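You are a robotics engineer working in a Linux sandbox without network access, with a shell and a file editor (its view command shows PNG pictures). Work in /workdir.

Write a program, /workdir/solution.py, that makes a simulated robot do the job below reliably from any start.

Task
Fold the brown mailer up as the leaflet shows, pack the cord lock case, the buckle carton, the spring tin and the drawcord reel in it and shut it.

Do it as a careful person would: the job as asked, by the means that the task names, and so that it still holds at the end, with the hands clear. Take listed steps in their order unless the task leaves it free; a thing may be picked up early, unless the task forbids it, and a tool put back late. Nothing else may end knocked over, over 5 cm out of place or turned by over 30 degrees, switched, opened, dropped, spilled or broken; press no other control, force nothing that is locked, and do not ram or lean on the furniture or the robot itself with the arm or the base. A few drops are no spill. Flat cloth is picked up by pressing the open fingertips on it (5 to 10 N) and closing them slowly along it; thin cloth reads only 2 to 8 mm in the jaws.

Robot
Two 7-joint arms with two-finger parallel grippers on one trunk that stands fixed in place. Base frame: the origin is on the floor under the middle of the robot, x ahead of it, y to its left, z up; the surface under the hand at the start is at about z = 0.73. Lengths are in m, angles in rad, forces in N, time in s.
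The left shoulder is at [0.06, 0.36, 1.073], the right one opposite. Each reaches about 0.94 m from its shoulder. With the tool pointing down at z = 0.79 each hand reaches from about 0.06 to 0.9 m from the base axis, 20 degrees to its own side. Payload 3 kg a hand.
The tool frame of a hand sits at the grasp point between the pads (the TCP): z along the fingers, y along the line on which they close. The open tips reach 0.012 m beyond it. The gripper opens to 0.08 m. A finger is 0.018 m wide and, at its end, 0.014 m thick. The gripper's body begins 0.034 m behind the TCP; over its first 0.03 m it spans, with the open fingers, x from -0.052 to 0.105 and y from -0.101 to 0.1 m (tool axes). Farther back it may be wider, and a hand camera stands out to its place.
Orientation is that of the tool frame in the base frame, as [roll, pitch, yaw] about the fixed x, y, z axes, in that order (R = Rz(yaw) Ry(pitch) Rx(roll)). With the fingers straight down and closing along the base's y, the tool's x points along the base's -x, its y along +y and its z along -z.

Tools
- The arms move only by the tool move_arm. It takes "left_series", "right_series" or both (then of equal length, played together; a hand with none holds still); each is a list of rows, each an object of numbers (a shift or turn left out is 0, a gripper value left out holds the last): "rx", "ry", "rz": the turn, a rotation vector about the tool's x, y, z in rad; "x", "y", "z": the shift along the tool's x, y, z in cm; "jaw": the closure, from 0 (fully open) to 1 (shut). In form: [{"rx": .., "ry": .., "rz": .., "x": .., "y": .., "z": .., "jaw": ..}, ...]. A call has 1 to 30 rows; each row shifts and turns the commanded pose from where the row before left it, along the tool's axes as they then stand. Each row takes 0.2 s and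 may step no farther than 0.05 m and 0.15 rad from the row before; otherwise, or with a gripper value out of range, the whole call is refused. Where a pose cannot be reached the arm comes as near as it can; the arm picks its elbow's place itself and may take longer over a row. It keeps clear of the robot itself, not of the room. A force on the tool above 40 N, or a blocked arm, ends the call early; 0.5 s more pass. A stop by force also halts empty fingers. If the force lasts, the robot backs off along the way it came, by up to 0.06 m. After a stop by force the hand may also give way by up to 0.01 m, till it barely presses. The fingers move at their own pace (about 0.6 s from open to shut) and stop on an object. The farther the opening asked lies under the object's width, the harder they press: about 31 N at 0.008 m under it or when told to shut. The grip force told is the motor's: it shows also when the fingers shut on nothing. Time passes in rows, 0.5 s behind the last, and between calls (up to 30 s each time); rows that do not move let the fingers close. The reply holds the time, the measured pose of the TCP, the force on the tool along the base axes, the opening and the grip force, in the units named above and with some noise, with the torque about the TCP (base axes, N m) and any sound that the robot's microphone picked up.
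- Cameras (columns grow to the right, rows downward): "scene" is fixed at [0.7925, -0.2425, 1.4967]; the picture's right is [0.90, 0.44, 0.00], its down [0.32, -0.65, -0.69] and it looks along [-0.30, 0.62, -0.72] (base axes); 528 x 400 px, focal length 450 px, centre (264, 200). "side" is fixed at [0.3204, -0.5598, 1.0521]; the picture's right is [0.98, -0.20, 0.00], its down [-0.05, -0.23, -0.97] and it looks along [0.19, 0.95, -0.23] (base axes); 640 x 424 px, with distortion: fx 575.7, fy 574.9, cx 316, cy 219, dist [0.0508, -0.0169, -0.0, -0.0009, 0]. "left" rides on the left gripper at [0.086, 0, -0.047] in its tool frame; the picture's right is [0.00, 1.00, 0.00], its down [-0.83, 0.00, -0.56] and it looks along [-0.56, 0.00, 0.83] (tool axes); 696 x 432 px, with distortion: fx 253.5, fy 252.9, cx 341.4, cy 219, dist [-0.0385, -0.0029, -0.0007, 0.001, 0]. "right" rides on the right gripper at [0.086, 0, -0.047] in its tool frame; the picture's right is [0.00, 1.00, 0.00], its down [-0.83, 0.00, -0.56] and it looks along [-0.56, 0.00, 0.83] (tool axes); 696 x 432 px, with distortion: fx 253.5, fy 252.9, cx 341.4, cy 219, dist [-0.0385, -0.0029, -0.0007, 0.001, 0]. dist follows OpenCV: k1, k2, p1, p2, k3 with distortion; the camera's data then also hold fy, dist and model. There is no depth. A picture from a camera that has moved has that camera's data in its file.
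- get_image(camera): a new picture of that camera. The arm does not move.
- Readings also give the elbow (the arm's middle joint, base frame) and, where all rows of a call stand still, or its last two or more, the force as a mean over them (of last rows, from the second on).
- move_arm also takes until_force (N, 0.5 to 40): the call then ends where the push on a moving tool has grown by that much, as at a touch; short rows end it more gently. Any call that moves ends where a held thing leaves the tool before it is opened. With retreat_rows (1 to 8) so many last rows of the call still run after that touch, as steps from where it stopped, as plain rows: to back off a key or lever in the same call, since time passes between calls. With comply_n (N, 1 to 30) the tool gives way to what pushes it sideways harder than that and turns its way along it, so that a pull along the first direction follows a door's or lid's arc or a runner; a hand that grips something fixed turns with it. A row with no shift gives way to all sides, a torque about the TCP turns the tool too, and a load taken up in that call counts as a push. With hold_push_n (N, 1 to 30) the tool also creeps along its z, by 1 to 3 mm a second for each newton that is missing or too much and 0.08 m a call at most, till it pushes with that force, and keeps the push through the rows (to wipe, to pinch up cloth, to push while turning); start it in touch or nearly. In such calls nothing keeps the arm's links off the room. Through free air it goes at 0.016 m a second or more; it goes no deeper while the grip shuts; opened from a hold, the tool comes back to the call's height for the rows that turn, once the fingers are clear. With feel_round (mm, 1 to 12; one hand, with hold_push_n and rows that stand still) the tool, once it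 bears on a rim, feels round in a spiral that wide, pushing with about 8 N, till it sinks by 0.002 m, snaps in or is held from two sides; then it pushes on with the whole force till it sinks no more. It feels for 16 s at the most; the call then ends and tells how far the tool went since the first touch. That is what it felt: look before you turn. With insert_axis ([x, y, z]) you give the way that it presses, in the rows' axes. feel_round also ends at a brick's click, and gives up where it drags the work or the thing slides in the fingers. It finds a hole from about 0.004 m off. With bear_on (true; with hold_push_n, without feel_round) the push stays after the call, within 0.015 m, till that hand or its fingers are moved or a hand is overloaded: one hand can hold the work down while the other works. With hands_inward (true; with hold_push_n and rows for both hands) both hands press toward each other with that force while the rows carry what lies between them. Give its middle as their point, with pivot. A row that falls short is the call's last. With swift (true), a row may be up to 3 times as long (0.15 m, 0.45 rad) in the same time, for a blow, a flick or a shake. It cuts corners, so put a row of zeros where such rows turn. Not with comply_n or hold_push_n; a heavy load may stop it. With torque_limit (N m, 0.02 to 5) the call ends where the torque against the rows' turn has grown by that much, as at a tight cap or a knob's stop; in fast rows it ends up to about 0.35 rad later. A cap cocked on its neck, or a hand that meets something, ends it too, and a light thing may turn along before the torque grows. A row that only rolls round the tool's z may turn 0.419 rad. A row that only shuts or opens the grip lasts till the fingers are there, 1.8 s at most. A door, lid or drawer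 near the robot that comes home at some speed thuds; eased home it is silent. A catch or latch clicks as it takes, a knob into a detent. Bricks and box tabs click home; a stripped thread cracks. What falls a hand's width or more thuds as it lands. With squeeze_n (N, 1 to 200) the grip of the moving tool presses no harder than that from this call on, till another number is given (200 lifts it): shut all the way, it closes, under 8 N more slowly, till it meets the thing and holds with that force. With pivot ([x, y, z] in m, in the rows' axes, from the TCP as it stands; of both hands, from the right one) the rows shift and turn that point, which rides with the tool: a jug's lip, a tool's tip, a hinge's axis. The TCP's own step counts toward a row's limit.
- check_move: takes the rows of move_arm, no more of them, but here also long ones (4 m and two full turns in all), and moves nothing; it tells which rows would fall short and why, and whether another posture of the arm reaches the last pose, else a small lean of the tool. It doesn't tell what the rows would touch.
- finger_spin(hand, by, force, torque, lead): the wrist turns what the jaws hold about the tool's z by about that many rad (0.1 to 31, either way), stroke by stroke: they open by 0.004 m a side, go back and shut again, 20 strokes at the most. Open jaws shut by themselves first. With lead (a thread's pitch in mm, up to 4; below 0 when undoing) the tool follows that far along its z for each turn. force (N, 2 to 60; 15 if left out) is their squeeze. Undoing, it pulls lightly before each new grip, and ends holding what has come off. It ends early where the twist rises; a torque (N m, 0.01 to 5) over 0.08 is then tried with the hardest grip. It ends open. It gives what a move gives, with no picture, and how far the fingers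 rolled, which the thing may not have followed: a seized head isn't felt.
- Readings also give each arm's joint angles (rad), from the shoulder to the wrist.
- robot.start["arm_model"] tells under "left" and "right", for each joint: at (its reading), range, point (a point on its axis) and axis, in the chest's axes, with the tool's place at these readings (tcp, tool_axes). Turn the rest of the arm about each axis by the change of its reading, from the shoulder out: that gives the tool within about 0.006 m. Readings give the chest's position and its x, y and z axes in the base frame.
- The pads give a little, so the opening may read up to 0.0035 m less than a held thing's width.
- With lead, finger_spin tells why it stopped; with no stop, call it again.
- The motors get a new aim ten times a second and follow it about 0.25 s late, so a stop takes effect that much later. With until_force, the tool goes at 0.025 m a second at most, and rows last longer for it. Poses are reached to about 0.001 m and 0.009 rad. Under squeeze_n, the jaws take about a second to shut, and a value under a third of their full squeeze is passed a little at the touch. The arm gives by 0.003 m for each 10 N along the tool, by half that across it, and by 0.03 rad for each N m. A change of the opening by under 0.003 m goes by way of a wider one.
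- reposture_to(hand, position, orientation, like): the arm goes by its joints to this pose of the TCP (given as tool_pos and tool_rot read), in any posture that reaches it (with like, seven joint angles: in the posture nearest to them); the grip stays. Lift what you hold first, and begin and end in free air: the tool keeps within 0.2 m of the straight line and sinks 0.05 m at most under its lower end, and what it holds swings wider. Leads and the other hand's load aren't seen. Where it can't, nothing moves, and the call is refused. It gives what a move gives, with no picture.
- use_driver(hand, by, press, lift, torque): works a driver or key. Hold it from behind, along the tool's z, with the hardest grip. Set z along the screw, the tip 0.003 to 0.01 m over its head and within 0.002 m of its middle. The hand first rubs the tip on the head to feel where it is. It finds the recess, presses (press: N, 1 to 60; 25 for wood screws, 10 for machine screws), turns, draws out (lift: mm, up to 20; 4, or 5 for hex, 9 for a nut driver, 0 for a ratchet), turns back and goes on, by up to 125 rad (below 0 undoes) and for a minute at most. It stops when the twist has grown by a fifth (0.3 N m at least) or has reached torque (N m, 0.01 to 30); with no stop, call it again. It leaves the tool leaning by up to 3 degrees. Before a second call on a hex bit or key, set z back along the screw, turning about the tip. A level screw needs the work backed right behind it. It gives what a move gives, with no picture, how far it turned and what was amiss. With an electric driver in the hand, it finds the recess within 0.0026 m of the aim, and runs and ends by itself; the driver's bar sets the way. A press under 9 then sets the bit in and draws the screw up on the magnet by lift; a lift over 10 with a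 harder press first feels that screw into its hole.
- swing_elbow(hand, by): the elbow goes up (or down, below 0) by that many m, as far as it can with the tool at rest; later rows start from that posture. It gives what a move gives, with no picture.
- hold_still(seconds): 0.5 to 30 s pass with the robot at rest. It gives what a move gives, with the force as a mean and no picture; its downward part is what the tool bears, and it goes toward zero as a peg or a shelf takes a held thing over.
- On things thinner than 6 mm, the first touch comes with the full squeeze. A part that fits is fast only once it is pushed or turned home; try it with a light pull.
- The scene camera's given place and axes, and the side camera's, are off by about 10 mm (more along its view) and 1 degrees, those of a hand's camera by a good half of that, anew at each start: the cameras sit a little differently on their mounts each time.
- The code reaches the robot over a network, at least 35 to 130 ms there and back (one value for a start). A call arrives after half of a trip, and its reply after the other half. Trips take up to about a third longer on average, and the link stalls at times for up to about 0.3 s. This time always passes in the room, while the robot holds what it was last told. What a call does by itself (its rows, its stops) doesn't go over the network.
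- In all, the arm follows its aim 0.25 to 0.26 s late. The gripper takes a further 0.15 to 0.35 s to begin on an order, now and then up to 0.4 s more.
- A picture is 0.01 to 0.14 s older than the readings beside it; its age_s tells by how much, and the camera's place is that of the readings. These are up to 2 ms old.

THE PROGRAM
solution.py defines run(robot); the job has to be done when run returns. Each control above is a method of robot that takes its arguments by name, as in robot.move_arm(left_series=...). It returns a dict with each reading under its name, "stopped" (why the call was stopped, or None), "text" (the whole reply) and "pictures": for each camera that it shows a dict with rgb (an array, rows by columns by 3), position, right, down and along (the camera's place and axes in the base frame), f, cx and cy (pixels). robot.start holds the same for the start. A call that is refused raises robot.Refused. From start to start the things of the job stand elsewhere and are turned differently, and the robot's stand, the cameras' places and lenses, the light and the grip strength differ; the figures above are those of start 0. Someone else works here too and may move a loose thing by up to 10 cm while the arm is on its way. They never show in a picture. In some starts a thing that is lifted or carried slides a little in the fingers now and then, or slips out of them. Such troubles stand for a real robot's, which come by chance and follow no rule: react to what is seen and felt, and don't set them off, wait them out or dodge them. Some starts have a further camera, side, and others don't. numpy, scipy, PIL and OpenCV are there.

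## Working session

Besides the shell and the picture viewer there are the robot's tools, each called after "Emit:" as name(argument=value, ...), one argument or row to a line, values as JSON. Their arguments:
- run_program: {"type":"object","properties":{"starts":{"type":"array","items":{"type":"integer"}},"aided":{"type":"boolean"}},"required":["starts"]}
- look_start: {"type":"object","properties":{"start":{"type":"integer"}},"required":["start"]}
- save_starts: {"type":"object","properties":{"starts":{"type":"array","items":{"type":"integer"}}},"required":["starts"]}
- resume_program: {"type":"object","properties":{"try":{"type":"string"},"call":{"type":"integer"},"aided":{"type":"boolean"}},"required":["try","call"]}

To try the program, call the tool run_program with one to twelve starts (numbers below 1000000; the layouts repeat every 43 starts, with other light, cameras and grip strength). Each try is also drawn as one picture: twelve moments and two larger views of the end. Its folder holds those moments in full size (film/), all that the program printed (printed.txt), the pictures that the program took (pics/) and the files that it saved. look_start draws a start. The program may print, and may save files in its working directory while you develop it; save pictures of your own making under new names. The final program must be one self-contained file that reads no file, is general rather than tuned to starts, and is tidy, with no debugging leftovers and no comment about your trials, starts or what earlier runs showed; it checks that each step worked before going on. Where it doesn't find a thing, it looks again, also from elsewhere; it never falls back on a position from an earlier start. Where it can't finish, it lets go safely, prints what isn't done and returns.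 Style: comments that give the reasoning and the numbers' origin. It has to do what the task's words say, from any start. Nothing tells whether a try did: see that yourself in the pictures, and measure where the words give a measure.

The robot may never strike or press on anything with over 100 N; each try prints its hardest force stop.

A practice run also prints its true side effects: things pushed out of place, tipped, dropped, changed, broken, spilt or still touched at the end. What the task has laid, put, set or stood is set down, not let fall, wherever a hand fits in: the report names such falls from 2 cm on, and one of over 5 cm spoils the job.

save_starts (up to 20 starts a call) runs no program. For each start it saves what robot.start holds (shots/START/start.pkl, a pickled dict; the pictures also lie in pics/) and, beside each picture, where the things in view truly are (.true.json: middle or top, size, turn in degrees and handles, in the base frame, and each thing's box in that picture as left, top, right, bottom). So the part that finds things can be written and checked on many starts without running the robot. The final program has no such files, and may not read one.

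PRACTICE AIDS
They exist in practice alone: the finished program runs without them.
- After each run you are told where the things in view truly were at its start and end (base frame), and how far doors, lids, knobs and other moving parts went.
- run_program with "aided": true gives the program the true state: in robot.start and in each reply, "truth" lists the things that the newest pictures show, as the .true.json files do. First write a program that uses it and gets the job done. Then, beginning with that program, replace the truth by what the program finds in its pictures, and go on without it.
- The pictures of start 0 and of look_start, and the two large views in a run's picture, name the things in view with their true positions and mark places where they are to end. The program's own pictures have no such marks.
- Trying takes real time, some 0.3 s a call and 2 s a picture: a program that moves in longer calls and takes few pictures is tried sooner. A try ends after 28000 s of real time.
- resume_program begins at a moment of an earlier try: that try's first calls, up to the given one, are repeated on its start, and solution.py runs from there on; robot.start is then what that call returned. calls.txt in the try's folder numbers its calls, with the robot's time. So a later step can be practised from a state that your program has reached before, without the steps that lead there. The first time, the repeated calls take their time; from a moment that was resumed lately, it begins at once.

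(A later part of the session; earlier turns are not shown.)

```bash
cd /workdir; ls; wc -l src/*.py; ls runs | tail -20
```

```text
__pycache__
dev
pics
runs
shots
solution.py
src
start0
  177 src/a_geo.py
  184 src/b_see.py
  135 src/c_find.py
  327 src/d_arm.py
  203 src/e_bot.py
  221 src/f_items.py
  669 src/g_fold.py
   42 src/h_run.py
 1958 total
044_start0
045_start0
046_start0
047_start0
048_start0
049_start0
050_start0
051_start0
052_start1
052_start3
053_start1
053_start10
053_start14
053_start18
053_start22
053_start3
053_start4
053_start8
054_start3
055_start8
```

```bash
cd /workdir; cat src/a_geo.py src/d_arm.py
```

```text
import re

import cv2
import numpy as np
from scipy.spatial.transform import Rotation

# ---------------------------------------------------------------- geometry
# Lengths are in mm and angles in degrees; only the robot's calls use m and rad.
# A pose is (position, rotation matrix); a waypoint may add the jaws' opening.

X, Y, Z = np.eye(3)
TABLE = 730.0


class Trouble(Exception):
    """A step's check failed; the step is let go of and tried again."""


def vec(*parts):
    return np.array(parts, float)


def sin(angle):
    return np.sin(np.radians(angle))


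def cos(angle):
    return np.cos(np.radians(angle))


def wrap(angle):
    return (angle + 180) % 360 - 180


def unit(v):
    return np.asarray(v, float) / np.linalg.norm(v)


def rot(axis, angle):
    x, y, z = unit(axis)
    k = np.array([[0, -z, y], [z, 0, -x], [-y, x, 0]])
    return np.eye(3) + sin(angle) * k + (1 - cos(angle)) * k @ k


def axes(along, closing):
    """Tool axes from the way the fingers point and the line on which they close."""
    z = unit(along)
    y = unit(closing - z * (closing @ z))
    return np.column_stack([np.cross(y, z), y, z])


def down(camera):
    """Fingers straight down, with the hand's camera on the given side."""
    return axes(-Z, np.cross(-Z, camera))


def lean(toward, angle):
    """Tips the top of the hand toward a level direction."""
    return rot(np.cross(Z, toward), angle)


def upright(R):
    """R, turned the shortest way till the fingers point down, but by 45 degrees at most."""
    axis = np.cross(R[:, 2], -Z)
    size = np.linalg.norm(axis)
    return R if size < 1e-6 else rot(axis, min(45, np.degrees(np.arctan2(size, -R[2, 2])))) @ R


def between(a, b, step, turn, least=1):
    """Evenly spaced poses after a, up to b, at most step mm and turn rad apart."""
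    (p, R), (q, Q) = a[:2], b[:2]
    spin = Rotation.from_matrix(R.T @ Q).as_rotvec()
    n = max(least, int(np.ceil(max(np.linalg.norm(q - p) / step, np.linalg.norm(spin) / turn) - 1e-6)))
    return [(p + (q - p) * i / n, R @ Rotation.from_rotvec(spin * i / n).as_matrix()) for i in range(1, n + 1)]


def moved(waypoint, x=0, y=0, z=0):
    return (waypoint[0] + vec(x, y, z), *waypoint[1:])


def backed_off(waypoint):
    """60 mm back along the fingers, and a little higher."""
    p, R = waypoint[:2]
    return p + 10 * Z - 60 * R[:, 2], R


def on_side(side, way):
    """Waypoints written for the mailer's right side (+1), mirrored for its left (-1)."""
    S = np.diag([side, 1.0, 1.0])
    return [(S @ w[0], S @ w[1] @ np.diag([1.0, side, 1.0]), *w[2:]) for w in way]


def touching(point, R, spot, opening=None):
    """The waypoint at which the hand's own `spot` (tool axes) lies at `point`."""
    return point - R @ vec(*spot), R, opening


def gap(balls, others):
    """The least distance to the other balls, for each set of balls; balls are (centres, radii)."""
    (centres, radii), (places, sizes) = balls, others
    places = places.reshape(-1, 3)
    squares = (centres ** 2).sum(2)[:, :, None] + (places ** 2).sum(1) - 2 * centres @ places.T
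    return (np.sqrt(np.maximum(squares, 0)) - radii[:, None] - np.resize(sizes, len(places))).min((1, 2))


# ---------------------------------------------------------------- the mailer
# Mailer frame: origin under the middle of the base, x along the base's long side,
# y toward the lid. The outline was measured in pictures of the flat blank; the card
# is 3 mm thick and its creases lie in its middle plane.

HALF_CARD = 1.5


def both_halves(half):
    return half + [(-x, y) for x, y in reversed(half)]


def panel_table():
    """name: (panel it hangs on, way out from its crease, crease's distance, flat outline)."""
    panels = {
        'base': (None, -Y, -55.5, both_halves([(93.4, -55.5), (93.4, 55.5)])),
        'front': ('base', -Y, 55.5, both_halves([(0, -102.5), (8, -106), (11, -113), (90, -113), (90, -55.5)])),
        'back': ('base', Y, 55.5, both_halves([(90, 55.5), (90, 113.5)])),
        'lid': ('back', Y, 113.5, both_halves([(82, 113.5), (82, 221.1)])),
        'tuck': ('lid', Y, 221.1, both_halves([(76.7, 221.1), (76.7, 253), (73, 263), (65, 270.5), (55, 272.5)])),
    }
    ear = [(90, 58.5), (140, 58.5), (140, 96), (116, 110), (90, 110.7)]
    inner = [(158.1, 52.3), (213, 49.7), (213, 42), (216, 37), (216, 21), (213, 15)]
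    wing = [(82, 115), (100, 124), (110, 133), (120, 146), (130, 163), (130, 197.5), (82, 214.7)]
    for name, s in (('left', -1), ('right', 1)):
        for part, parent, crease, outline in (
                ('front ear', 'front', 90, [(x, -y) for x, y in ear]),
                ('back ear', 'back', 90, ear),
                ('outer wall', 'base', 93.4, [(93.4, -56.5), (151.3, -56.5), (151.3, 56.5), (93.4, 56.5)]),
                ('wall top', name + ' outer wall', 151.3, [(151.3, -53), (158.1, -53), (158.1, 53), (151.3, 53)]),
                ('inner wall', name + ' wall top', 158.1, inner + [(x, -y) for x, y in reversed(inner)]),
                ('wing', 'lid', 82, wing)):
            panels[f'{name} {part}'] = (parent, s * X, crease, [(s * x, y) for x, y in outline])
    return panels


PANELS = panel_table()


def placed(state):
    """Each panel's rotation and shift from the flat blank to the base frame.

    A state holds the mailer's 'x', 'y' and 'yaw', and the angle of each crease that is bent.
    The base's own angle is how far the lid's weight has rocked it back, about the back crease.
    """
    frames = {None: (rot(Z, state['yaw']), vec(state['x'], state['y'], TABLE))}
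    for name, (parent, out, crease, _) in PANELS.items():
        R, t = frames[parent]
        if state.get(name):
            bend, hinge = rot(np.cross(out, Z), state[name]), crease * out + HALF_CARD * Z
            R, t = R @ bend, t + R @ (hinge - bend @ hinge)
        frames[name] = R, t
    del frames[None]
    return frames


def panel_points(spacing=None):
    """Each panel's corners, or points along its edges, on both faces of the card."""
    points = {}
    for name, (*_, outline) in PANELS.items():
        a = np.array(outline, float)
        if spacing:
            edges = zip(a, np.roll(a, -1, 0))
            a = np.array([p + (q - p) * (i + 0.5) / n for p, q in edges
                          for n in [int(np.linalg.norm(q - p) / spacing)] for i in range(n)])
        points[name] = np.vstack([np.c_[a, np.full(len(a), z)] for z in (0, 2 * HALF_CARD)])
    return points


def in_room(points, state):
    """Points given for each panel, as one array in the base frame."""
    return np.vstack([points[name] @ R.T + t for name, (R, t) in placed(state).items()])


# ---------------------------------------------------------------- the arms

OTHER = {'left': 'right', 'right': 'left'}
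SIDE = {'left': -1, 'right': 1}  # the side of the mailer that each hand works on
TIP = 12.2  # the fingertips reach this far beyond the TCP; they are 18 wide and 13.5 thick

# The hand as balls in the tool frame (x, y, z, radius): fingers, body, camera, wrist.
HAND = np.array([(0, 0, -8, 22), (0, -45, -12, 22), (0, 45, -12, 22)]
                + [(0, y, z, r) for y in (-78, -40, 0, 40, 78) for z, r in ((-54, 26), (-78, 31))]
                + [(94, 0, -59, 22), (60, 0, -78, 12), (-40, 0, -60, 22), (0, -68, -122, 30), (0, 90, -100, 20)]
                + [(0, 0, -125, 48), (0, 0, -170, 50), (0, 0, -215, 55), (0, 0, -250, 50)], float)
LINK_RADII = vec(75, 70, 70, 85, 80, 65, 60, 55, 55, 45, 45, 60)


def hand_balls(p, R):
    return p[:, None] + HAND[:, :3] @ R.transpose(0, 2, 1), HAND[:, 3]


def damped_step(Jt, error):
    return (Jt @ np.linalg.solve(Jt.transpose(0, 2, 1) @ Jt + 4e-4 * np.eye(6), error[:, :, None]))[:, :, 0]


class Arm:
    """One arm's kinematics in the base frame, for many postures (rows of joint angles) at once."""

    def __init__(self, model, chest, chest_axes):
        C = np.array(chest_axes).T
        self.zero = np.array(model['at'])
        self.low, self.high = np.array(model['range']).T
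        self.points, self.tcp = ((np.array(model[key]) @ C.T + chest) * 1000 for key in ('point', 'tcp'))
        self.axes = np.array([unit(C @ axis) for axis in model['axis']])
        self.tool = Rotation.from_matrix(C @ np.array(model['tool_axes']).T).as_matrix()
        self.skew = np.array([np.cross(np.eye(3), axis) for axis in self.axes])

    def forward(self, q):
        """The tool's position and axes, and each joint's point and axis."""
        angles = (q - self.zero)[:, :, None, None]
        turns = np.eye(3) + np.sin(angles) * self.skew + (1 - np.cos(angles)) * (self.skew @ self.skew)
        R, t, points, directions = np.broadcast_to(np.eye(3), (len(q), 3, 3)), np.zeros((len(q), 3)), [], []
        for i in range(7):
            points.append(R @ self.points[i] + t)
            directions.append(R @ self.axes[i])
            R = R @ turns[:, i]
            t = points[-1] - R @ self.points[i]
        return R @ self.tcp + t, R @ self.tool, np.stack(points, 1), np.stack(directions, 1)

    def solve(self, q, p, R, rounds=4):
        """Damped least squares toward the pose; returns the postures and how far each stays off (mm)."""
        for k in range(rounds + 1):
            at, turned, points, directions = self.forward(q)
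            error = np.hstack([(p - at) / 1000, Rotation.from_matrix(R @ turned.transpose(0, 2, 1)).as_rotvec()])
            if k == rounds or np.abs(error).max() < 2e-4:
                break
            Jt = np.concatenate([np.cross(directions, (at[:, None] - points) / 1000), directions], 2)
            change = damped_step(Jt, error)
            # A joint at the end of its range is left out, so that the others make up for it.
            stuck = np.where(change > 0, q >= self.high, q <= self.low)
            if stuck.any():
                change = damped_step(Jt * ~stuck[:, :, None], error)
            q = np.clip(q + change / np.maximum(1, 2 * np.abs(change).max(1, keepdims=True)), self.low, self.high)
        return q, 1000 * np.linalg.norm(error[:, :3], axis=1) + 100 * np.linalg.norm(error[:, 3:], axis=1)

    def postures(self, p, R):
        """Different postures that reach the pose, from seeds with the elbow swung round and the wrist turned."""
        x, y, _ = p - self.points[0]
        bearing = np.arctan2(y, x) * self.axes[0][2]
        seeds = [[bearing + swing, 0.3, -0.8 * swing, 2.0, 0, 0.8, wrist]
                 for swing in np.arange(-1.6, 1.7, 0.4) for wrist in (-2.9, -0.8, 1.3)]
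        q, error = self.solve(np.clip(seeds, self.low, self.high), p, R, 25)
        kept = []
        for posture in q[error < 0.5]:
            if all(np.abs(posture - other).max() > 0.15 for other in kept):
                kept.append(posture)
        return np.array(kept).reshape(-1, 7)

    def balls(self, q):
        """The arm's links, from the shoulder on, and the hand."""
        p, R, points, directions = self.forward(q.reshape(-1, 7))
        shoulder, elbow, wrist = points[:, 1], points[:, 3], points[:, 5]
        forearm = directions[:, 4] * np.sign(np.sum(directions[:, 4] * (wrist - elbow), 1))[:, None]
        links = [shoulder, (shoulder + points[:, 2]) / 2, points[:, 2], elbow + 45 * directions[:, 3],
                 elbow - 45 * directions[:, 3], wrist - 280 * forearm, wrist - 200 * forearm]
        links += [wrist - back * forearm + aside * directions[:, 5] for back in (0, 100) for aside in (-55, 55)] + [wrist]
        centres, radii = hand_balls(p, R)
        return np.concatenate([np.stack(links, 1), centres], 1), np.r_[LINK_RADII, radii]

    def own_clearance(self, balls):
        """The least distance from the trunk, of the links from the table and of the hand from the shoulder."""
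        centres, radii = balls[0][:, 1:], balls[1][1:]
        trunk = np.hypot(centres[:, :, 0] + 30, centres[:, :, 1]) - 40 - radii
        table = centres[:, :11, 2] - TABLE - 20 - radii[:11]
        shoulder = np.linalg.norm(centres[:, 6:] - vec(*self.points[0, :2], 1000), axis=2) - 90 - radii[6:]
        return np.hstack([trunk, table, shoulder]).min(1)


UNREACHABLE = 100  # the cost of a way that no posture can follow


def passed(start, goal):
    """The postures that a swing passes, for each row of starts and goals."""
    return start[:, None] + (goal - start)[:, None] * np.linspace(0.08, 0.92, 11)[:, None]


class Hands:
    """Moves the hands along waypoints, which are given in each hand's own frame of work."""

    def __init__(self, robot):
        self.robot, self.reply = robot, robot.start
        start = robot.start
        self.arm = {hand: Arm(start['arm_model'][hand], start['chest position'], start['chest axes']) for hand in OTHER}
        # Rows are steps from the commanded pose, so that pose is kept track of.
        self.aim = {hand: self.measured(hand) for hand in OTHER}
        self.frame = {hand: (np.eye(3), TABLE * Z) for hand in OTHER}
        self.room = None
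        self.high = 200  # the height at which the hands travel
        self.clicks = 0

    # ---- readings

    def measured(self, hand):
        return (np.array(self.reply[hand + '_tool_pos']) * 1000,
                Rotation.from_euler('xyz', self.reply[hand + '_tool_rot']).as_matrix())

    def joints(self, hand):
        return np.array([self.reply[hand + '_joint angles']])

    def balls(self, hand):
        return self.arm[hand].balls(self.joints(hand))

    def width(self, hand):
        return self.reply[hand + '_width'] * 1000

    def force(self, hand):
        return self.frame[hand][0].T @ self.reply[hand + '_ft_force']

    def to_base(self, hand, waypoint):
        R, t = self.frame[hand]
        return t + R @ waypoint[0], R @ waypoint[1]

    def to_frame(self, hand, pose):
        R, t = self.frame[hand]
        return R.T @ (pose[0] - t), R.T @ pose[1]

    def pose(self, hand):
        return self.to_frame(hand, self.aim[hand])

    def short(self, hand):
        """How far the hand is held back from its commanded place."""
        return self.to_frame(hand, self.measured(hand))[0] - self.pose(hand)[0]

    def set_frame(self, hand, place):
        self.frame[hand] = rot(Z, place['yaw']), vec(place['x'], place['y'], TABLE)

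    # ---- straight moves

    def rows(self, ways, step, turn):
        """For each row: the number of the waypoint it leads to, each hand's row, and where the hands then are."""
        rows, at = [], {hand: self.aim[hand] for hand in ways}
        for number, waypoints in enumerate(zip(*ways.values())):
            goals = [self.to_base(hand, waypoint) for hand, waypoint in zip(ways, waypoints)]
            count = max(len(between(at[hand], goal, step, turn)) for hand, goal in zip(ways, goals))
            for poses in zip(*[between(at[hand], goal, step, turn, count) for hand, goal in zip(ways, goals)]):
                row = {}
                for hand, waypoint, pose in zip(ways, waypoints, poses):
                    (p, R), at[hand] = at[hand], pose
                    values = np.r_[R.T @ (pose[0] - p) / 10, Rotation.from_matrix(R.T @ pose[1]).as_rotvec()]
                    row[hand] = dict(zip(('x', 'y', 'z', 'rx', 'ry', 'rz'), values.tolist()))
                    if len(waypoint) > 2 and waypoint[2] is not None:
                        row[hand]['jaw'] = float(np.clip(1 - waypoint[2] / 80, 0, 1))
                rows.append((number, row, dict(at)))
        return rows

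    def together(self, ways, step=45, turn=0.145, again=2, **options):
        """Moves each given hand along its way, at most step mm and turn rad to a row."""
        rows = self.rows(ways, step, turn)
        for first in range(0, len(rows), 30):
            part = rows[first:first + 30]
            if 'left' in ways and self.room:
                self.keep_elbow_off_wall([at['left'] for _, _, at in part])
            self.reply = self.robot.move_arm(**{hand + '_series': [row[hand] for _, row, _ in part] for hand in ways},
                                             **options)
            self.clicks += self.reply['text'].count('click')
            self.aim.update(part[-1][2])
            if self.reply['stopped']:
                return self.after_stop(ways, part, step, turn, again, options)
        for hand in ways:
            if np.linalg.norm(self.short(hand)) > 14:
                self.take_aim(ways)
                raise Trouble(f'the {hand} hand fell short')

    def keep_elbow_off_wall(self, poses):
        """The elbow drifts as the hand moves. Where it would meet the wall, it is first swung up and away."""
        for _ in range(6):
            series = [self.joints('left')]
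            for pose in poses:
                series.append(self.arm['left'].solve(series[-1], *pose)[0])
            centres, radii = self.arm['left'].balls(np.vstack(series))
            clearance = self.room.clearance((centres[:, 2:7], radii[2:7]))
            if clearance.min() > min(3, clearance[0] - 1):
                return
            self.reply = self.robot.swing_elbow(hand='left', by=0.012)
        raise Trouble('the left elbow would meet the wall')

    def take_aim(self, hands):
        self.aim.update({hand: self.measured(hand) for hand in hands})

    def after_stop(self, ways, part, step, turn, again, options):
        """A stop sets the commanded poses to where the hands are. A jolt passes, so the move is taken up again."""
        why, meant = self.reply['stopped'], dict(self.aim)
        if 'until_force' in options and 'force' in why:
            return self.take_aim(ways)
        self.take_aim(OTHER)
        if not again or 'force' not in why:
            raise Trouble(why)
        row = re.search(r'row (\d+)', why)
        number = min(part[:int(row[1])] if row else part,
                     key=lambda row: sum(np.linalg.norm(row[2][hand][0] - self.aim[hand][0]) for hand in ways))[0]
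        for hand in set(OTHER) - set(ways):
            if np.linalg.norm(meant[hand][0] - self.aim[hand][0]) > 3:
                self.go(hand, [self.to_frame(hand, meant[hand])], step=4, again=0)
        self.together({hand: way[number:] for hand, way in ways.items()}, step, turn, again - 1, **options)

    def go(self, hand, way, **options):
        self.together({hand: way}, **options)

    def grip(self, hand, opening, squeeze=200):
        self.go(hand, [(*self.pose(hand), opening)], squeeze_n=squeeze)

    def shift(self, hand, *shifts, **options):
        p, R = self.pose(hand)
        self.go(hand, [(p + shift, R) for shift in np.cumsum(shifts, axis=0)], **options)

    def rise(self, hand):
        """Straight up, and upright once it is clear: leaning, the wrist might come too near the shoulder."""
        p, R = self.pose(hand)
        if p[2] < self.high - 1:
            self.go(hand, [(vec(p[0], p[1], min(p[2] + 45, self.high)), R), self.over((p, R))])

    def wait(self, seconds):
        self.reply = self.robot.hold_still(seconds=seconds)

    # ---- choosing postures
    # Straight moves keep the posture that they begin in, so each way begins with a swing to the
    # posture that follows it best: clear of the joints' limits, the room and the other arm.

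    def over(self, waypoint):
        return vec(*waypoint[0][:2], max(self.high, waypoint[0][2])), upright(waypoint[1])

    def crowding(self, hand, q, others):
        """The cost of coming near anything, for each series of postures."""
        balls = self.arm[hand].balls(q)
        cost = np.maximum(0, 20 - self.arm[hand].own_clearance(balls)) ** 2 / 60
        if self.room:
            # The robot keeps clear of itself, but not of the room.
            clearance = self.room.clearance(balls)
            cost += np.maximum(0, 25 - clearance) ** 2 / 60 + UNREACHABLE * (clearance < -5)
        if others:
            cost += np.maximum(0, 40 - gap(balls, others)) ** 2 / 200
        return cost.reshape(len(q), -1).max(1)

    def plan(self, hand, way, others=None, leave_room=None):
        """The best series of postures for the way, beginning and ending above it, and its cost.

        others: balls to keep clear of all the way; leave_room: balls that the other arm sweeps afterward.
        """
        arm, at = self.arm[hand], self.to_base(hand, self.over(way[0]))
        series = [arm.postures(*at)]
        if not len(series[0]):
            return None, np.inf
        cost = np.zeros(len(series[0]))
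        ends = []
        for waypoint in [*way, backed_off(way[-1]), self.over(backed_off(way[-1]))]:
            for at in between(at, self.to_base(hand, waypoint), 60, 0.25):
                q, error = arm.solve(series[-1], *at)
                cost = np.maximum(cost, np.where(error > 1, UNREACHABLE + error, 0))
                series.append(q)
            ends.append(len(series) - 1)
        q, now = np.stack(series, 1), self.joints(hand)
        slack = np.minimum(q - arm.low, arm.high - q).min(1)
        cost += 200 * (np.maximum(0, 0.25 - slack) ** 2).sum(1)
        # A joint that jumps tells of a singular pose; the arm itself tends to keep its third joint near 0.
        cost += 20 * np.maximum(0, np.abs(np.diff(q, axis=1)).max((1, 2)) - 0.45) + 2 * np.abs(q[:, :, 2]).mean(1)
        # A crowded swing to the start counts for little, since a detour can be taken.
        cost += 0.2 * np.abs(q[:, 0] - now).max(1) + np.minimum(4, self.crowding(hand, passed(now, q[:, 0]), others))
        cost += self.crowding(hand, q, others)
        if leave_room:
            cost += self.crowding(hand, q[:, ends[-3], None], leave_room)
        return q[np.argmin(cost)], cost.min()

    def detour(self, hand, goal, others):
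        """The postures to swing through: the goal, and before it one raised or turned aside if that gives more room."""
        arm, now, goal = self.arm[hand], self.joints(hand), goal[None]
        direct = self.crowding(hand, passed(now, goal), others)[0]
        if direct < 1.5:
            return goal
        vias = [now[0] + share * (goal - now)[0] + vec(turn, -lift, 0, bend, 0, 0, 0) for share in (0, 0.5, 1)
                for turn in (-0.7, 0, 0.7) for lift in (0, 0.4, 0.8) for bend in (-0.5, 0, 0.4)]
        vias = np.clip(vias, arm.low + 0.1, arm.high - 0.1)
        q = np.hstack([passed(now, vias), vias[:, None], passed(vias, goal)])
        lowest = arm.forward(q.reshape(-1, 7))[0][:, 2].reshape(len(q), -1).min(1) - TABLE
        cost = 1 + self.crowding(hand, q, others) + np.maximum(0, self.high - 30 - lowest)
        if min(direct, cost.min()) > UNREACHABLE:
            raise Trouble(f'the {hand} arm has no room to swing')
        return goal if direct < cost.min() else np.vstack([vias[np.argmin(cost)], goal])

    def swing(self, hand, way, leave_room=None):
        """Brings the hand above the way's start."""
        self.rise(hand)
        others = self.balls(OTHER[hand])
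        series, cost = self.plan(hand, way, others, leave_room)
        if cost > UNREACHABLE:
            raise Trouble(f'the {hand} arm cannot reach')
        postures = self.detour(hand, series[0], others)
        for q, p, R in zip(postures, *self.arm[hand].forward(postures)[:2]):
            self.reply = self.robot.reposture_to(hand=hand, position=(p / 1000).tolist(), like=q.tolist(),
                                                 orientation=Rotation.from_matrix(R).as_euler('xyz').tolist())
            self.aim[hand] = p, R
            if self.reply['stopped']:
                self.take_aim(OTHER)
                raise Trouble(self.reply['stopped'])

    def sweep(self, hand, way):
        """The balls that the arm would sweep along the way."""
        q, _ = self.plan(hand, way)
        return None if q is None else self.arm[hand].balls(q)
```

```bash
cd /workdir; cat src/e_bot.py
```

```text
# ---------------------------------------------------------------- hands and eyes together

ROOM = {'x': 0, 'y': 0, 'yaw': 0}  # the base frame, as a frame of work
FITS = 0.6  # a right fit has at least this share of the mailer's outline on an edge in the picture


def distance(a, b):
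    return np.hypot(a['x'] - b['x'], a['y'] - b['y'])


def near(a, b, reach, turn):
    return distance(a, b) < reach and abs(wrap(a['yaw'] - b['yaw'])) < turn


def fit_mailer(shots, state, loose, doubt):
    """The state that fits the shots, and how well. The loose creases may be 5 degrees off, those in doubt more."""
    spread = {**dict.fromkeys(loose, 5), 'x': 12, 'y': 12, 'yaw': 4, **doubt}
    fit = fine_fit(shots, state, spread)
    if doubt or fit[1] < 0.8:
        # A wall that leans toward the camera looks much like one that leans away, so the state that is
        # expected stands unless another fits clearly better.
        other = fine_fit(shots, rough_fit(shots, state, {k: v / 2 for k, v in spread.items()}, 3)[0], spread)
        if other[1] > fit[1] + 0.03 or overlap(shots, other[0]) > overlap(shots, fit[0]) + 60:
            fit = other
    if fit[1] < FITS:
        # Someone may have moved it by 100 mm.
        shifts = range(-120, 121, 30)
        starts = [{**state, 'x': state['x'] + x, 'y': state['y'] + y, 'yaw': state['yaw'] + yaw}
                  for x in shifts for y in shifts for yaw in range(-45, 46, 15)]
        for start in sorted(starts, key=lambda start: -overlap(shots, start))[:3]:
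            start = rough_fit(shots, start, {'x': 16, 'y': 16, 'yaw': 8}, 3)[0]
            fit = max(fit, fine_fit(shots, rough_fit(shots, start, spread, 3)[0], spread), key=lambda fit: fit[1])
    return fit


class Bot(Hands):
    """Keeps track of the mailer, the items and what each hand holds."""

    def __init__(self, robot):
        super().__init__(robot)
        self.mount = {hand: np.zeros(6) for hand in OTHER}
        self.state, self.items, self.holding, self.packed = None, {}, {}, []
        self.settled = set()  # creases that are held in place or hidden, and so no longer looked for
        self.first_place = self.place = None

    def shot(self, hand, picture=None):
        picture = picture or self.robot.get_image(camera=hand)['pictures'][hand]
        (p, R), half = self.measured(hand), self.width(hand) / 2
        fingers = [(p + R @ vec(0, side * (half + y), z), radius)
                   for side in (-1, 1) for y, z, radius in ((7, 3, 19), (10, -14, 21), (14, -30, 24))]
        centres, radii = self.balls(OTHER[hand])
        return Shot(picture, self.mount[hand], fingers + list(zip(centres[0], radii)))

    def expect(self, values):
        self.state = {**self.state, **values}
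        # A swing may sink by 50 mm, and the fingertips are to pass 20 mm above the card.
        self.high = max(200, in_room(CORNERS, self.state)[:, 2].max() - TABLE + TIP + 70)

    def settle(self, angles):
        self.expect(angles)
        self.settled.update(angles)

    def loose(self):
        return [name for name in self.state if name in PANELS and name not in self.settled]

    def look(self, hands, doubt=None):
        """Finds the mailer anew with these hands' cameras; their frames of work follow it."""
        state, share = fit_mailer([self.shot(hand) for hand in hands], self.state, self.loose(), doubt or {})
        if share < FITS:
            raise Trouble('the mailer does not look as it should')
        self.expect(state)
        for hand in hands:
            self.set_frame(hand, state)

    def check(self, hand, creases):
        """Looks whether the creases rest as they should; each comes with its usual, least and greatest angle."""
        self.expect({name: angles[0] for name, angles in creases.items()})
        self.look([hand], {name: 30 for name in creases})
        for name, (_, least, greatest) in creases.items():
            if not least < self.state[name] < greatest:
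                raise Trouble(f'the {name} stands at {self.state[name]:.0f} degrees')

    def clear_for(self, hand, way):
        """Parks the other hand if it is idle and in the way."""
        other = OTHER[hand]
        if other not in self.holding and self.plan(hand, way, self.balls(other))[1] > self.plan(hand, way)[1] + 1:
            self.park(other, self.sweep(hand, way))

    def approach(self, hand, way, leave_room=None):
        """Takes the hand to the way's start, with a last look from above it."""
        self.release(hand)
        self.set_frame(hand, self.state)
        self.clear_for(hand, way)
        self.swing(hand, way, leave_room)
        before = self.state
        self.look([hand])
        if not near(before, self.state, 20, 6):
            raise Trouble('the mailer has moved')
        self.go(hand, way[:1])

    def park(self, hand, leave_room=None):
        """Draws the hand back to its own side."""
        self.release(hand)
        self.set_frame(hand, ROOM)
        y = min(480, self.room.wall - 150) if hand == 'left' else -380
        ways = [[(vec(x, y, z), down(camera))] for x, z, camera in ((320, 380, -X), (330, 560, -X), (640, 420, -X))]
        others = self.balls(OTHER[hand])
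        self.swing(hand, min(ways, key=lambda way: self.plan(hand, way, others, leave_room)[1]), leave_room)

    def release(self, hand):
        """Takes the push off a held wall, opens and backs off along the fingers."""
        if self.holding.pop(hand, None):
            p, R = self.pose(hand)
            p, opening = p + 5 * Z, min(80, max(50, self.width(hand) + 14))
            self.go(hand, [(p, R, opening)] * 4 + [backed_off((p, R))], step=25)

    def let_go(self):
        """Frees both hands, whatever they were at."""
        for hand in OTHER:
            try:
                if self.pose(hand)[0][2] < self.high - 1:
                    self.holding[hand] = 'something'
                self.release(hand)
                self.rise(hand)
            except (Trouble, self.robot.Refused):
                self.take_aim(OTHER)

    def look_from_both_sides(self):
        for hand in OTHER:
            self.set_frame(hand, self.place)
            way = on_side(SIDE[hand], [(vec(200, -10, 310), down(X))])
            self.clear_for(hand, way)
            self.swing(hand, way)
        self.look(OTHER, dict.fromkeys(self.loose(), 30))

    # ---- the items

    def table_area(self):
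        return self.room.edge, 950, self.place['y'] - 150, self.room.wall

    def spot(self, name, shots, area):
        """Notes the item's place, if any of the shots shows it."""
        found = [find_item(name, shot, self.room, self.state, area) for shot in shots]
        found = [item for item in found if item]
        if found:
            self.items[name] = max(found, key=lambda item: item['score'])
        return bool(found)

    def search(self, name):
        """Looks for the item from one place after another."""
        self.release('left')
        self.set_frame('left', ROOM)
        x, y = self.room.edge, self.room.wall
        for place, camera in (((x + 130, y - 200), -X), ((x + 300, y - 130), Y), ((x + 300, y - 300), -Y),
                              ((x + 130, y - 450), -X)):
            way = [(vec(*place, 310), down(camera))]
            self.clear_for('left', way)
            self.swing('left', way)
            if self.spot(name, [self.shot('left')], self.table_area()):
                return
        raise Trouble(f'the {name} is nowhere to be seen')


def survey(bot):
    """Finds the blank, the room and the items, and sets the hand cameras right.

    A camera's offset on its mount turns with the hand, so views from opposite sides tell it.
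    """
    shots = [bot.shot(hand) for hand in OTHER]
    blank = find_blank(shots)
    if blank is None:
        raise Trouble('no blank in sight')
    bot.room = Room(shots, blank)
    middle = vec(blank['x'] - 54 * sin(blank['yaw']), blank['y'] + 54 * cos(blank['yaw']), 0)
    middle = np.minimum(middle, vec(min(510, bot.room.foot(middle[1]) - 200), 130, 0))  # within both arms' reach
    for hand, offset, camera in (('right', vec(0, 60, 310), Y), ('right', vec(0, -90, 220), -Y),
                                 ('right', vec(-30, -300, 310), -Y), ('left', vec(0, 90, 220), Y),
                                 ('left', vec(0, -10, 310), -Y)):
        bot.set_frame(hand, ROOM)
        bot.swing(hand, [(middle + offset, down(camera))])
        shots.append(bot.shot(hand))
    bot.swing('left', [(vec(bot.room.edge + 150, bot.room.wall - 210, 310), down(-X))])
    shots.append(bot.shot('left'))
    blank, share = find_blank(shots[2:]) or blank, 0
    for _ in range(2):
        blank, share = fine_fit(shots, blank, {'x': 50, 'y': 50, 'yaw': 20}, list(bot.mount.values()))
    if share < 0.75:
        for mount in bot.mount.values():
            mount[:] = 0
        raise Trouble('the views of the blank do not agree')
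    bot.state, bot.room = blank, Room(shots, blank)
    # The mailer is worked on with its lid away from the robot, 520 mm from the wall: that leaves the left arm
    # and the items their room. The arms have most play 490 mm ahead. Lying flat it needs 335 mm to the leaflet.
    y = bot.room.wall - 520
    foot = bot.room.foot(y + vec(-130, -60, 0, 60, 130)).min()
    x = min(max(490, bot.room.edge + 135), foot - 200)
    bot.place = {'x': x, 'y': y, 'yaw': -90}
    bot.first_place = {**bot.place, 'x': min(max(420, bot.room.edge + 55), foot - 335)}
    for name in ITEMS:
        if not bot.spot(name, [shots[0], shots[-1]], bot.table_area()):
            bot.search(name)
```

```bash
cd /workdir; sed -n 1,340p src/g_fold.py
```

```text
# ---------------------------------------------------------------- raising the front and back walls
# A crease springs back: bent to an angle, it comes to rest at about 0.6 of what that angle has over 14 degrees.
# So whatever has to stay up by itself is bent well beyond its place. Waypoints are in the mailer's frame.

def turned_round(way):
    """The same waypoints with the camera on the other side of the fingers."""
    return [(w[0], w[1] @ np.diag([-1.0, -1.0, 1.0]), *w[2:]) for w in way]


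def variants():
    """The ways of doing a thing from either side, with the camera either way round."""
    return [lambda way, side=side, turn=turn: turn(on_side(side, way)) for side in (1, -1) for turn in (list, turned_round)]


def tip_corners(opening=0):
    """The corners of the fingertips' end, in the tool frame."""
    return np.array([(x, side * (13.5 + opening / 2), TIP) for x in (-9, 9) for side in (-1, 1)])


def wedge(turn, roll, tilt, y, z):
    """The shut fingertips before the front wall, with their foremost corner at y and their lowest at z."""
    R = rot(X, tilt) @ rot(Y, roll) @ rot(Z, turn) @ down(-Y)
    corners = tip_corners() @ R.T
    return vec(35, y - corners[:, 1].max(), z - corners[:, 2].min()), R, 0


def raise_front(bot):
    """One hand holds the blank down; the other works a corner of its fingertips under the front wall's edge.

    The fingertips are as blunt as the card is thick. Pressed against the edge (at y = -113), they roll so that
    the corner in touch carries it up, then swivel the other corner in below it, and rock back onto their heel.
    """
    if bot.state.get('front', 0) > 40:
        return
    start = wedge(-8, 0, 2, -124, 20)
    wriggle = [wedge(*w) for w in ((-8, 5, 3, -109.5, 0), (-8, 11, 5, -109, 0), (0, 11, 6, -109, 0), (8, 11, 7, -108.5, 0),
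                                   (8, 8, 15, -107.5, 0), (8, 4, 24, -105, 0), (4, 0, 25, -102, 3))]
    push = [wedge(0, 0, 25, -55.5 - 48 * cos(a) - HALF_CARD * sin(a), 48 * sin(a) - 7.6) for a in range(20, 106, 5)]
    work = [start, *wriggle[1::2], push[8], push[-1], moved(push[2], y=-30, z=10)]
    # The holding fingertips touch at z = 18; 7 mm more give about 20 N. The hand keeps behind the rising wall.
    holds = [turn([(vec(x, y, z), lean(away, 25) @ down(away), 70) for z in (50, 23, 11)])
             for x, y, away in ((35, 35, Y), (-40, 35, Y), (-30, 70, -X), (-75, 70, -X), (90, 70, X))
             for turn in (list, turned_round)]
    options = []
    for worker, holder in OTHER.items():
        bot.set_frame(worker, bot.state)
        bot.set_frame(holder, bot.state)
        for variant in variants():
            q, cost = bot.plan(worker, variant(work))
            if cost < UNREACHABLE:
                swept = bot.arm[worker].balls(q)
                options += [(cost + bot.plan(holder, variant(hold), None, swept)[1], worker, variant, variant(hold), swept)
                            for hold in holds]
    if not options:
        raise Trouble('the front wall is out of reach')
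    _, worker, variant, hold, swept = min(options, key=lambda option: option[0])
    bot.info = worker, round(_), hold[0][0][:2]
    holder = OTHER[worker]
    bot.approach(holder, hold, swept)
    bot.go(holder, hold[1:2], step=15)
    bot.holding[holder] = 'base'
    bot.go(holder, hold[2:] * 2, step=4)
    bot.approach(worker, variant(work))
    bot.go(worker, variant([wedge(-8, 0, 2, -121, 4)]), step=8)
    bot.go(worker, variant([wedge(-8, 0, 2, -120, 0)] * 2 + [wedge(-8, 0, 2, -109.5, 0)]), step=2, again=0)
    # Where the edge is as seen, it holds the hand back by 3 mm; the rest is what the look was off by.
    off = bot.short(worker)[1] + 3
    for _ in range(3):
        if off < 1.2:
            break
        bot.shift(worker, 2 * Y, step=2, again=0)
        wriggle = [moved(w, y=2) for w in wriggle]
        off = bot.short(worker)[1] + 3
    bot.go(worker, variant([moved(w, y=off) for w in wriggle]), step=1.5, turn=0.035, again=0)
    bot.go(worker, variant(push), step=6)
    bot.wait(3)
    bot.go(worker, variant(push[::-3] + [moved(push[2], y=-30, z=10)]), step=15)
    bot.rise(worker)
    bot.check(worker, {'front': (55, 35, 80)})
    bot.park(worker)
    bot.release(holder)
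    bot.rise(holder)


def front_grip(angle, lift=0, opening=None, up=50, x=63, tilt=25):
    """The jaws on the front wall, which stands at this angle; the hand leans outward along the wall."""
    Q = rot(X, 90 - angle)
    return vec(x, -55.5, HALF_CARD + lift) + Q @ Z * up, Q @ lean(X, tilt) @ down(X), opening


def pinch(bot, hand, way, kind, leave_room=None):
    """Comes in along the way's first two waypoints and shuts the jaws on the card."""
    bot.approach(hand, way, leave_room)
    bot.holding[hand] = kind
    bot.go(hand, way[1:2], step=15)
    bot.grip(hand, 0)
    still_pinched(bot, hand)


def still_pinched(bot, hand):
    if not 1.5 < bot.width(hand) < 8:
        raise Trouble(f'the {hand} hand has no hold of the {bot.holding[hand]}')


def carry_places(start, goal, step=20):
    """The places that the blank passes, turning about its middle (y = 80), which goes straight."""
    def middle(place):
        return vec(place['x'] - 80 * sin(place['yaw']), place['y'] + 80 * cos(place['yaw']))

    turn = wrap(goal['yaw'] - start['yaw'])
    places = []
    for share in np.linspace(0, 1, 2 + int(max(distance(start, goal), 4 * abs(turn)) / step)):
        (x, y), yaw = middle(start) + share * (middle(goal) - middle(start)), start['yaw'] + share * turn
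        places.append({'x': x + 80 * sin(yaw), 'y': y - 80 * cos(yaw), 'yaw': yaw})
    return places


def bring(bot, goal):
    """Carries the mailer to the goal by its front wall, in two goes where one arm cannot turn it so far."""
    def way_of(hand, variant, tilt, places):
        angle = max(64, bot.state['front'])
        # Lifted by 45 mm it clears what lies about; the tuck's end trails on the table.
        grips = variant([front_grip(a, lift, w, up, 58, tilt) for a, lift, w, up in
                         ((angle, 0, 44, 95), (angle, 0, 44, 49), (max(angle, 70), 45, 0, 49), (max(angle, 70), 0, 0, 49))])
        way = grips[:2]
        for place, grip in [(place, grips[2]) for place in places] + [(places[-1], grips[3])]:
            R = rot(Z, place['yaw'])
            way.append(bot.to_frame(hand, (vec(place['x'], place['y'], TABLE) + R @ grip[0], R @ grip[1])))
        return way

    for _ in range(3):
        if near(bot.state, goal, 20, 6):
            return
        for hand in OTHER:
            bot.release(hand)
            bot.set_frame(hand, bot.state)
        whole = carry_places(bot.state, goal, 60)
        options = []
        for penalty, places in ((0, whole), (8, whole[:len(whole) // 2 + 1])):
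            options += [(bot.plan(hand, way_of(hand, variant, tilt, places))[1] + penalty, hand, variant, tilt, places)
                        for hand in OTHER for variant in variants() for tilt in (0, 25)]
            cost, *best = min(options, key=lambda option: option[0])
            if cost < 8:
                break
        hand, places = best[0], best[-1]
        pinch(bot, hand, way_of(*best), 'front wall')
        way = way_of(*best)
        bot.go(hand, way[2:-1], step=20, turn=0.1)
        bot.go(hand, way[-1:], step=12)
        bot.expect(places[-1])
        bot.release(hand)
        bot.rise(hand)
        bot.look([hand], {'front': 15})
    if not near(bot.state, goal, 20, 6):
        raise Trouble('the mailer is not at the place of work')


def tip_up_base(bot):
    """The back wall has no free edge to get under. So the lid is held down and the base is swung up about the
    back crease by the front wall; laid down again, it leaves the lid standing off the table."""
    def grip(angle, opening=None, up=48):
        return front_grip(angle, 0, opening, up, 55, 0)

    def tipped(angle):
        # The front wall leans back meanwhile, so that the hand can stay nearly upright.
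        return moved(grip(angle + np.interp(angle, [0, 25, 65], [72, 50, 30])), y=111 * (1 - cos(angle)), z=111 * sin(angle))

    if bot.state.get('back', 0) > 12:
        return
    bring(bot, bot.first_place)
    angle = max(64, bot.state['front'])
    hold = [(vec(*p), lean(-X, 25) @ down(-X), 70) for p in
            ((-64, 165, 40), (-64, 165, 22), (-64, 165, 12), (-64, 165, 32), (-194, 165, 82), (-194, 125, 182))]
    work = [grip(angle, 44, 95), grip(angle), tipped(25), tipped(50), tipped(65), grip(125)]
    bot.set_frame('right', bot.state)
    bot.approach('left', hold, bot.sweep('right', work))
    bot.holding['left'] = 'lid'
    bot.go('left', hold[1:2])
    bot.go('left', hold[2:3] * 2, step=4)
    pinch(bot, 'right', work, 'front wall')
    bot.go('right', [tipped(a) for a in [*range(0, 65, 5), *range(65, 29, -5)]], step=12)
    bot.go('left', hold[3:])
    del bot.holding['left']
    bot.go('right', [tipped(a) for a in range(25, -1, -5)], step=12)
    still_pinched(bot, 'right')
    bot.go('right', [grip(a) for a in [*range(79, 126, 7), 125]])
    bot.wait(4)
    bot.go('right', [grip(a) for a in range(121, 71, -7)])
    bot.release('right')
    bot.rise('right')
    bot.expect({'lid': 5})
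    bot.check('right', {'front': (70, 55, 85), 'back': (18, 10, 40), 'base': (16, -5, 40)})


def raise_back(bot):
    """The left hand's fingers get under the tuck's end and push lid and back wall over; the right holds a flap down."""
    def push(angle, reach, tilt, up=0):
        """The fingers' side, `up` mm from their end, at this reach from the back crease."""
        point = vec(np.interp(angle, [70, 110], [40, 0]), 55.5 + reach * cos(angle), reach * sin(angle))
        return touching(point, lean(Y, tilt) @ down(-Y), (9, 0, TIP - up), 0)

    def under_tuck(angle):
        # The tuck's end (217 mm out) is let slide down the fingers: friction then helps to lift it and cannot jam it.
        return push(angle, 217, np.interp(angle, [20, 60], [15, 33]), np.interp(angle - rest, [0, 8, 40], [30, 22, 15]))

    if bot.state['back'] > 65:
        return
    bring(bot, bot.first_place)
    # 12 mm below the touch, the holding fingers press with about 25 N.
    hold = [(vec(168, 0, z), lean(X, 18) @ down(X), 80) for z in (55, 20, 5.5)]
    bot.approach('right', hold)
    bot.holding['right'] = 'flap'
    bot.go('right', hold[1:2], step=12)
    bot.go('right', hold[2:] * 2, step=5)
    bot.expect({'base': 0})
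    rest = bot.state['back'] + 0.73 * bot.state.get('lid', 0)
    way = [moved(under_tuck(rest), y=9, z=50), moved(under_tuck(rest), y=9)] + [under_tuck(a) for a in np.arange(rest + 8, 62, 8)]
    # Toward the end the fingers slide down to the back wall, so that its crease bends and not the lid's.
    way += [push(angle, reach, 35) for angle, reach in ((70, 195), (80, 187), (90, 180), (100, 172), (110, 160), (118, 120),
                                                        (124, 90), (130, 80), (136, 80))]
    bot.approach('left', way)
    bot.go('left', way[1:-6], step=20)
    bot.go('left', way[-6:-1], step=15)
    bot.go('left', way[-1:], step=5)
    bot.wait(12)
    bot.expect({'back': 74})
    bot.go('left', way[:-10:-1] + [push(55, 215, 20)], step=25)
    bot.rise('left')
    bot.release('right')
    bot.rise('right')
    bot.check('right', {'back': (76, 65, 90), 'lid': (4, -8, 14)})


# ---------------------------------------------------------------- ears and side walls
# Waypoints are written for the right side and mirrored for the left.

def lid_grip(hand, angle, lift=0, opening=None, out=0, bend=0):
    """The jaws on the lid's upper corner, the back wall standing at this angle."""
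    Q, way_in = rot(X, angle + bend), unit([-1, -1, 0])
    crease = vec(0, 55.5, HALF_CARD + lift) + rot(X, angle) @ Y * 58
    return on_side(SIDE[hand], [(crease + Q @ (vec(74, 99.5, 0) - out * way_in), Q @ axes(way_in, -Z), opening)])[0]


def hold_lid(bot, hand):
    """Takes the lid's corner, where the hand is out of the other's way, slides the mailer to the place of work
    and presses it down."""
    if bot.holding.get(hand) == 'lid':
        return
    if not near(bot.state, bot.place, 200, 15):
        bring(bot, bot.place)
    angle, bend = bot.state['back'], bot.state.get('lid', 0)
    bot.set_frame(hand, bot.state)
    way = [lid_grip(hand, angle, 0, 60, 70, bend), lid_grip(hand, angle, bend=bend)]
    shift = rot(Z, -bot.state['yaw']) @ vec(bot.place['x'] - bot.state['x'], bot.place['y'] - bot.state['y'], 0)
    pinch(bot, hand, way + [moved(lid_grip(hand, *p), *shift) for p in ((92, 0), (70, 85))], 'lid')
    if not near(bot.state, bot.place, 15, 4):
        bot.release(OTHER[hand])
        bot.set_frame(hand, bot.place)
        bot.go(hand, [lid_grip(hand, angle, 2, bend=bend)], step=15, turn=0.05)
        bot.expect(bot.place)
    bot.go(hand, [lid_grip(hand, angle, -4, bend=bend)], step=2)
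    bot.go(hand, [lid_grip(hand, 82, -4)], step=6)
    bot.expect({'back': 82, 'lid': 0})


def back_ear_start(angle):
    """The rear finger's pad behind the back ear; the open jaws then reach round it."""
    out = rot(Z, -0.6 * max(angle, 0)) @ X
    opening = np.interp(angle, [10, 50], [44, 26])
    point = vec(90, 59, 32) + rot(Z, -angle) @ vec(35, HALF_CARD, 0)
    return touching(point, lean(out, 22) @ down(out), (-9, -opening / 2, TIP), opening)


def back_ear_push(angle):
    """The inner finger of the open hand against the back ear, 38 mm from its crease."""
    along, normal = rot(Z, -angle) @ X, rot(Z, -angle) @ Y
    # The middle of the fingertip keeps this far from the card's middle.
    away = HALF_CARD + 7.5 * abs(normal[0]) + 9 * abs(normal[1])
    return touching(vec(90, 59, 30) + 38 * along + away * normal, lean(-Y, 15) @ down(-Y), (0, 47.5, TIP), 80)


def fold_back_ear(bot, hand):
    """Bends the ear to 145 degrees, so that it rests at 73. The wing above it leaves no room for a pinch."""
    start, push = back_ear_start, back_ear_push
    parts = [([moved(start(-12), 45, 0, 30), moved(start(-12), 30), start(-12)], 45),
             ([start(a) for a in range(0, 81, 10)], 10),
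             ([start(a) for a in (60, 40, 20)] + [moved(start(20), 40, -10, 10), moved(start(20), 60, -20, 60),
                                                  moved(push(28), 35, -10, 50), moved(push(28), 30)], 45),
             ([push(a) for a in range(28, 149, 10)], 10),
             ([push(a) for a in range(138, 57, -20)] + [moved(push(58), 20), moved(push(58), 20, -10, 48)], 45)]
    bot.approach(hand, on_side(SIDE[hand], [w for way, _ in parts for w in way[::2]]))
    for way, step in parts:
        bot.go(hand, on_side(SIDE[hand], way), step=step)


def fold_front_ear(bot, hand):
    """Pinches the ear and turns it about its crease. A push would tip the front wall in and dig the ear into the flap."""
    def grip(angle, opening=None):
        turn = rot(X, 6) @ rot(Z, angle)  # the front wall is kept at 84 degrees, so that the ear rises as it turns
        return vec(90, -55.5, HALF_CARD) + turn @ vec(35, 0, 36), turn @ down(X), opening

    def way(turn):
        rest = bot.state.get(f'{hand} front ear', 0)
        astride = moved(grip(rest, 40), y=4 - 38 * cos(bot.state['front']))
        return turn(on_side(SIDE[hand], [moved(astride, z=55), astride]
                            + [grip(a) for a in [*np.arange(rest, 142, 8), 142, 142, *range(134, 77, -8)]]
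                            + [grip(76, 24)] * 3 + [moved(grip(76), z=55)]))

    bot.set_frame(hand, bot.state)
    turn = min((list, turned_round), key=lambda turn: bot.plan(hand, way(turn)[::3], bot.balls(OTHER[hand]))[1])
    pinch(bot, hand, way(turn), 'front ear')
    bot.go(hand, way(turn)[2:])
    del bot.holding[hand]


def fold_ears(bot, hand):
    for ear, fold in ((f'{hand} back ear', fold_back_ear), (f'{hand} front ear', fold_front_ear)):
        if ear not in bot.settled:
            fold(bot, hand)
            bot.rise(hand)
            bot.check(hand, {ear: (73, 55, 180)})
            bot.settle({ear: 73})


def flap_ramp(angle, tilt, y=-28):
    """The side of the shut fingers, 22 mm from their end, under the tip of the side flap (122 mm long)."""
    tip = vec(93.4, y, HALF_CARD) + rot(Y, -angle) @ vec(122, 0, -HALF_CARD)
    return touching(tip, lean(X, tilt) @ down(X), (-9, 0, TIP - 22), 0)


def flap_peg(x, z, tilt, turn, y):
    """The shut fingertips with their innermost corner at x and z."""
    R = lean(X, tilt) @ down(rot(Z, -turn) @ X)
    corner = min(tip_corners() @ R.T, key=lambda corner: corner[0])
    return vec(x - corner[0], y, z - corner[2]), R, 0


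def raise_flap(bot, hand):
```

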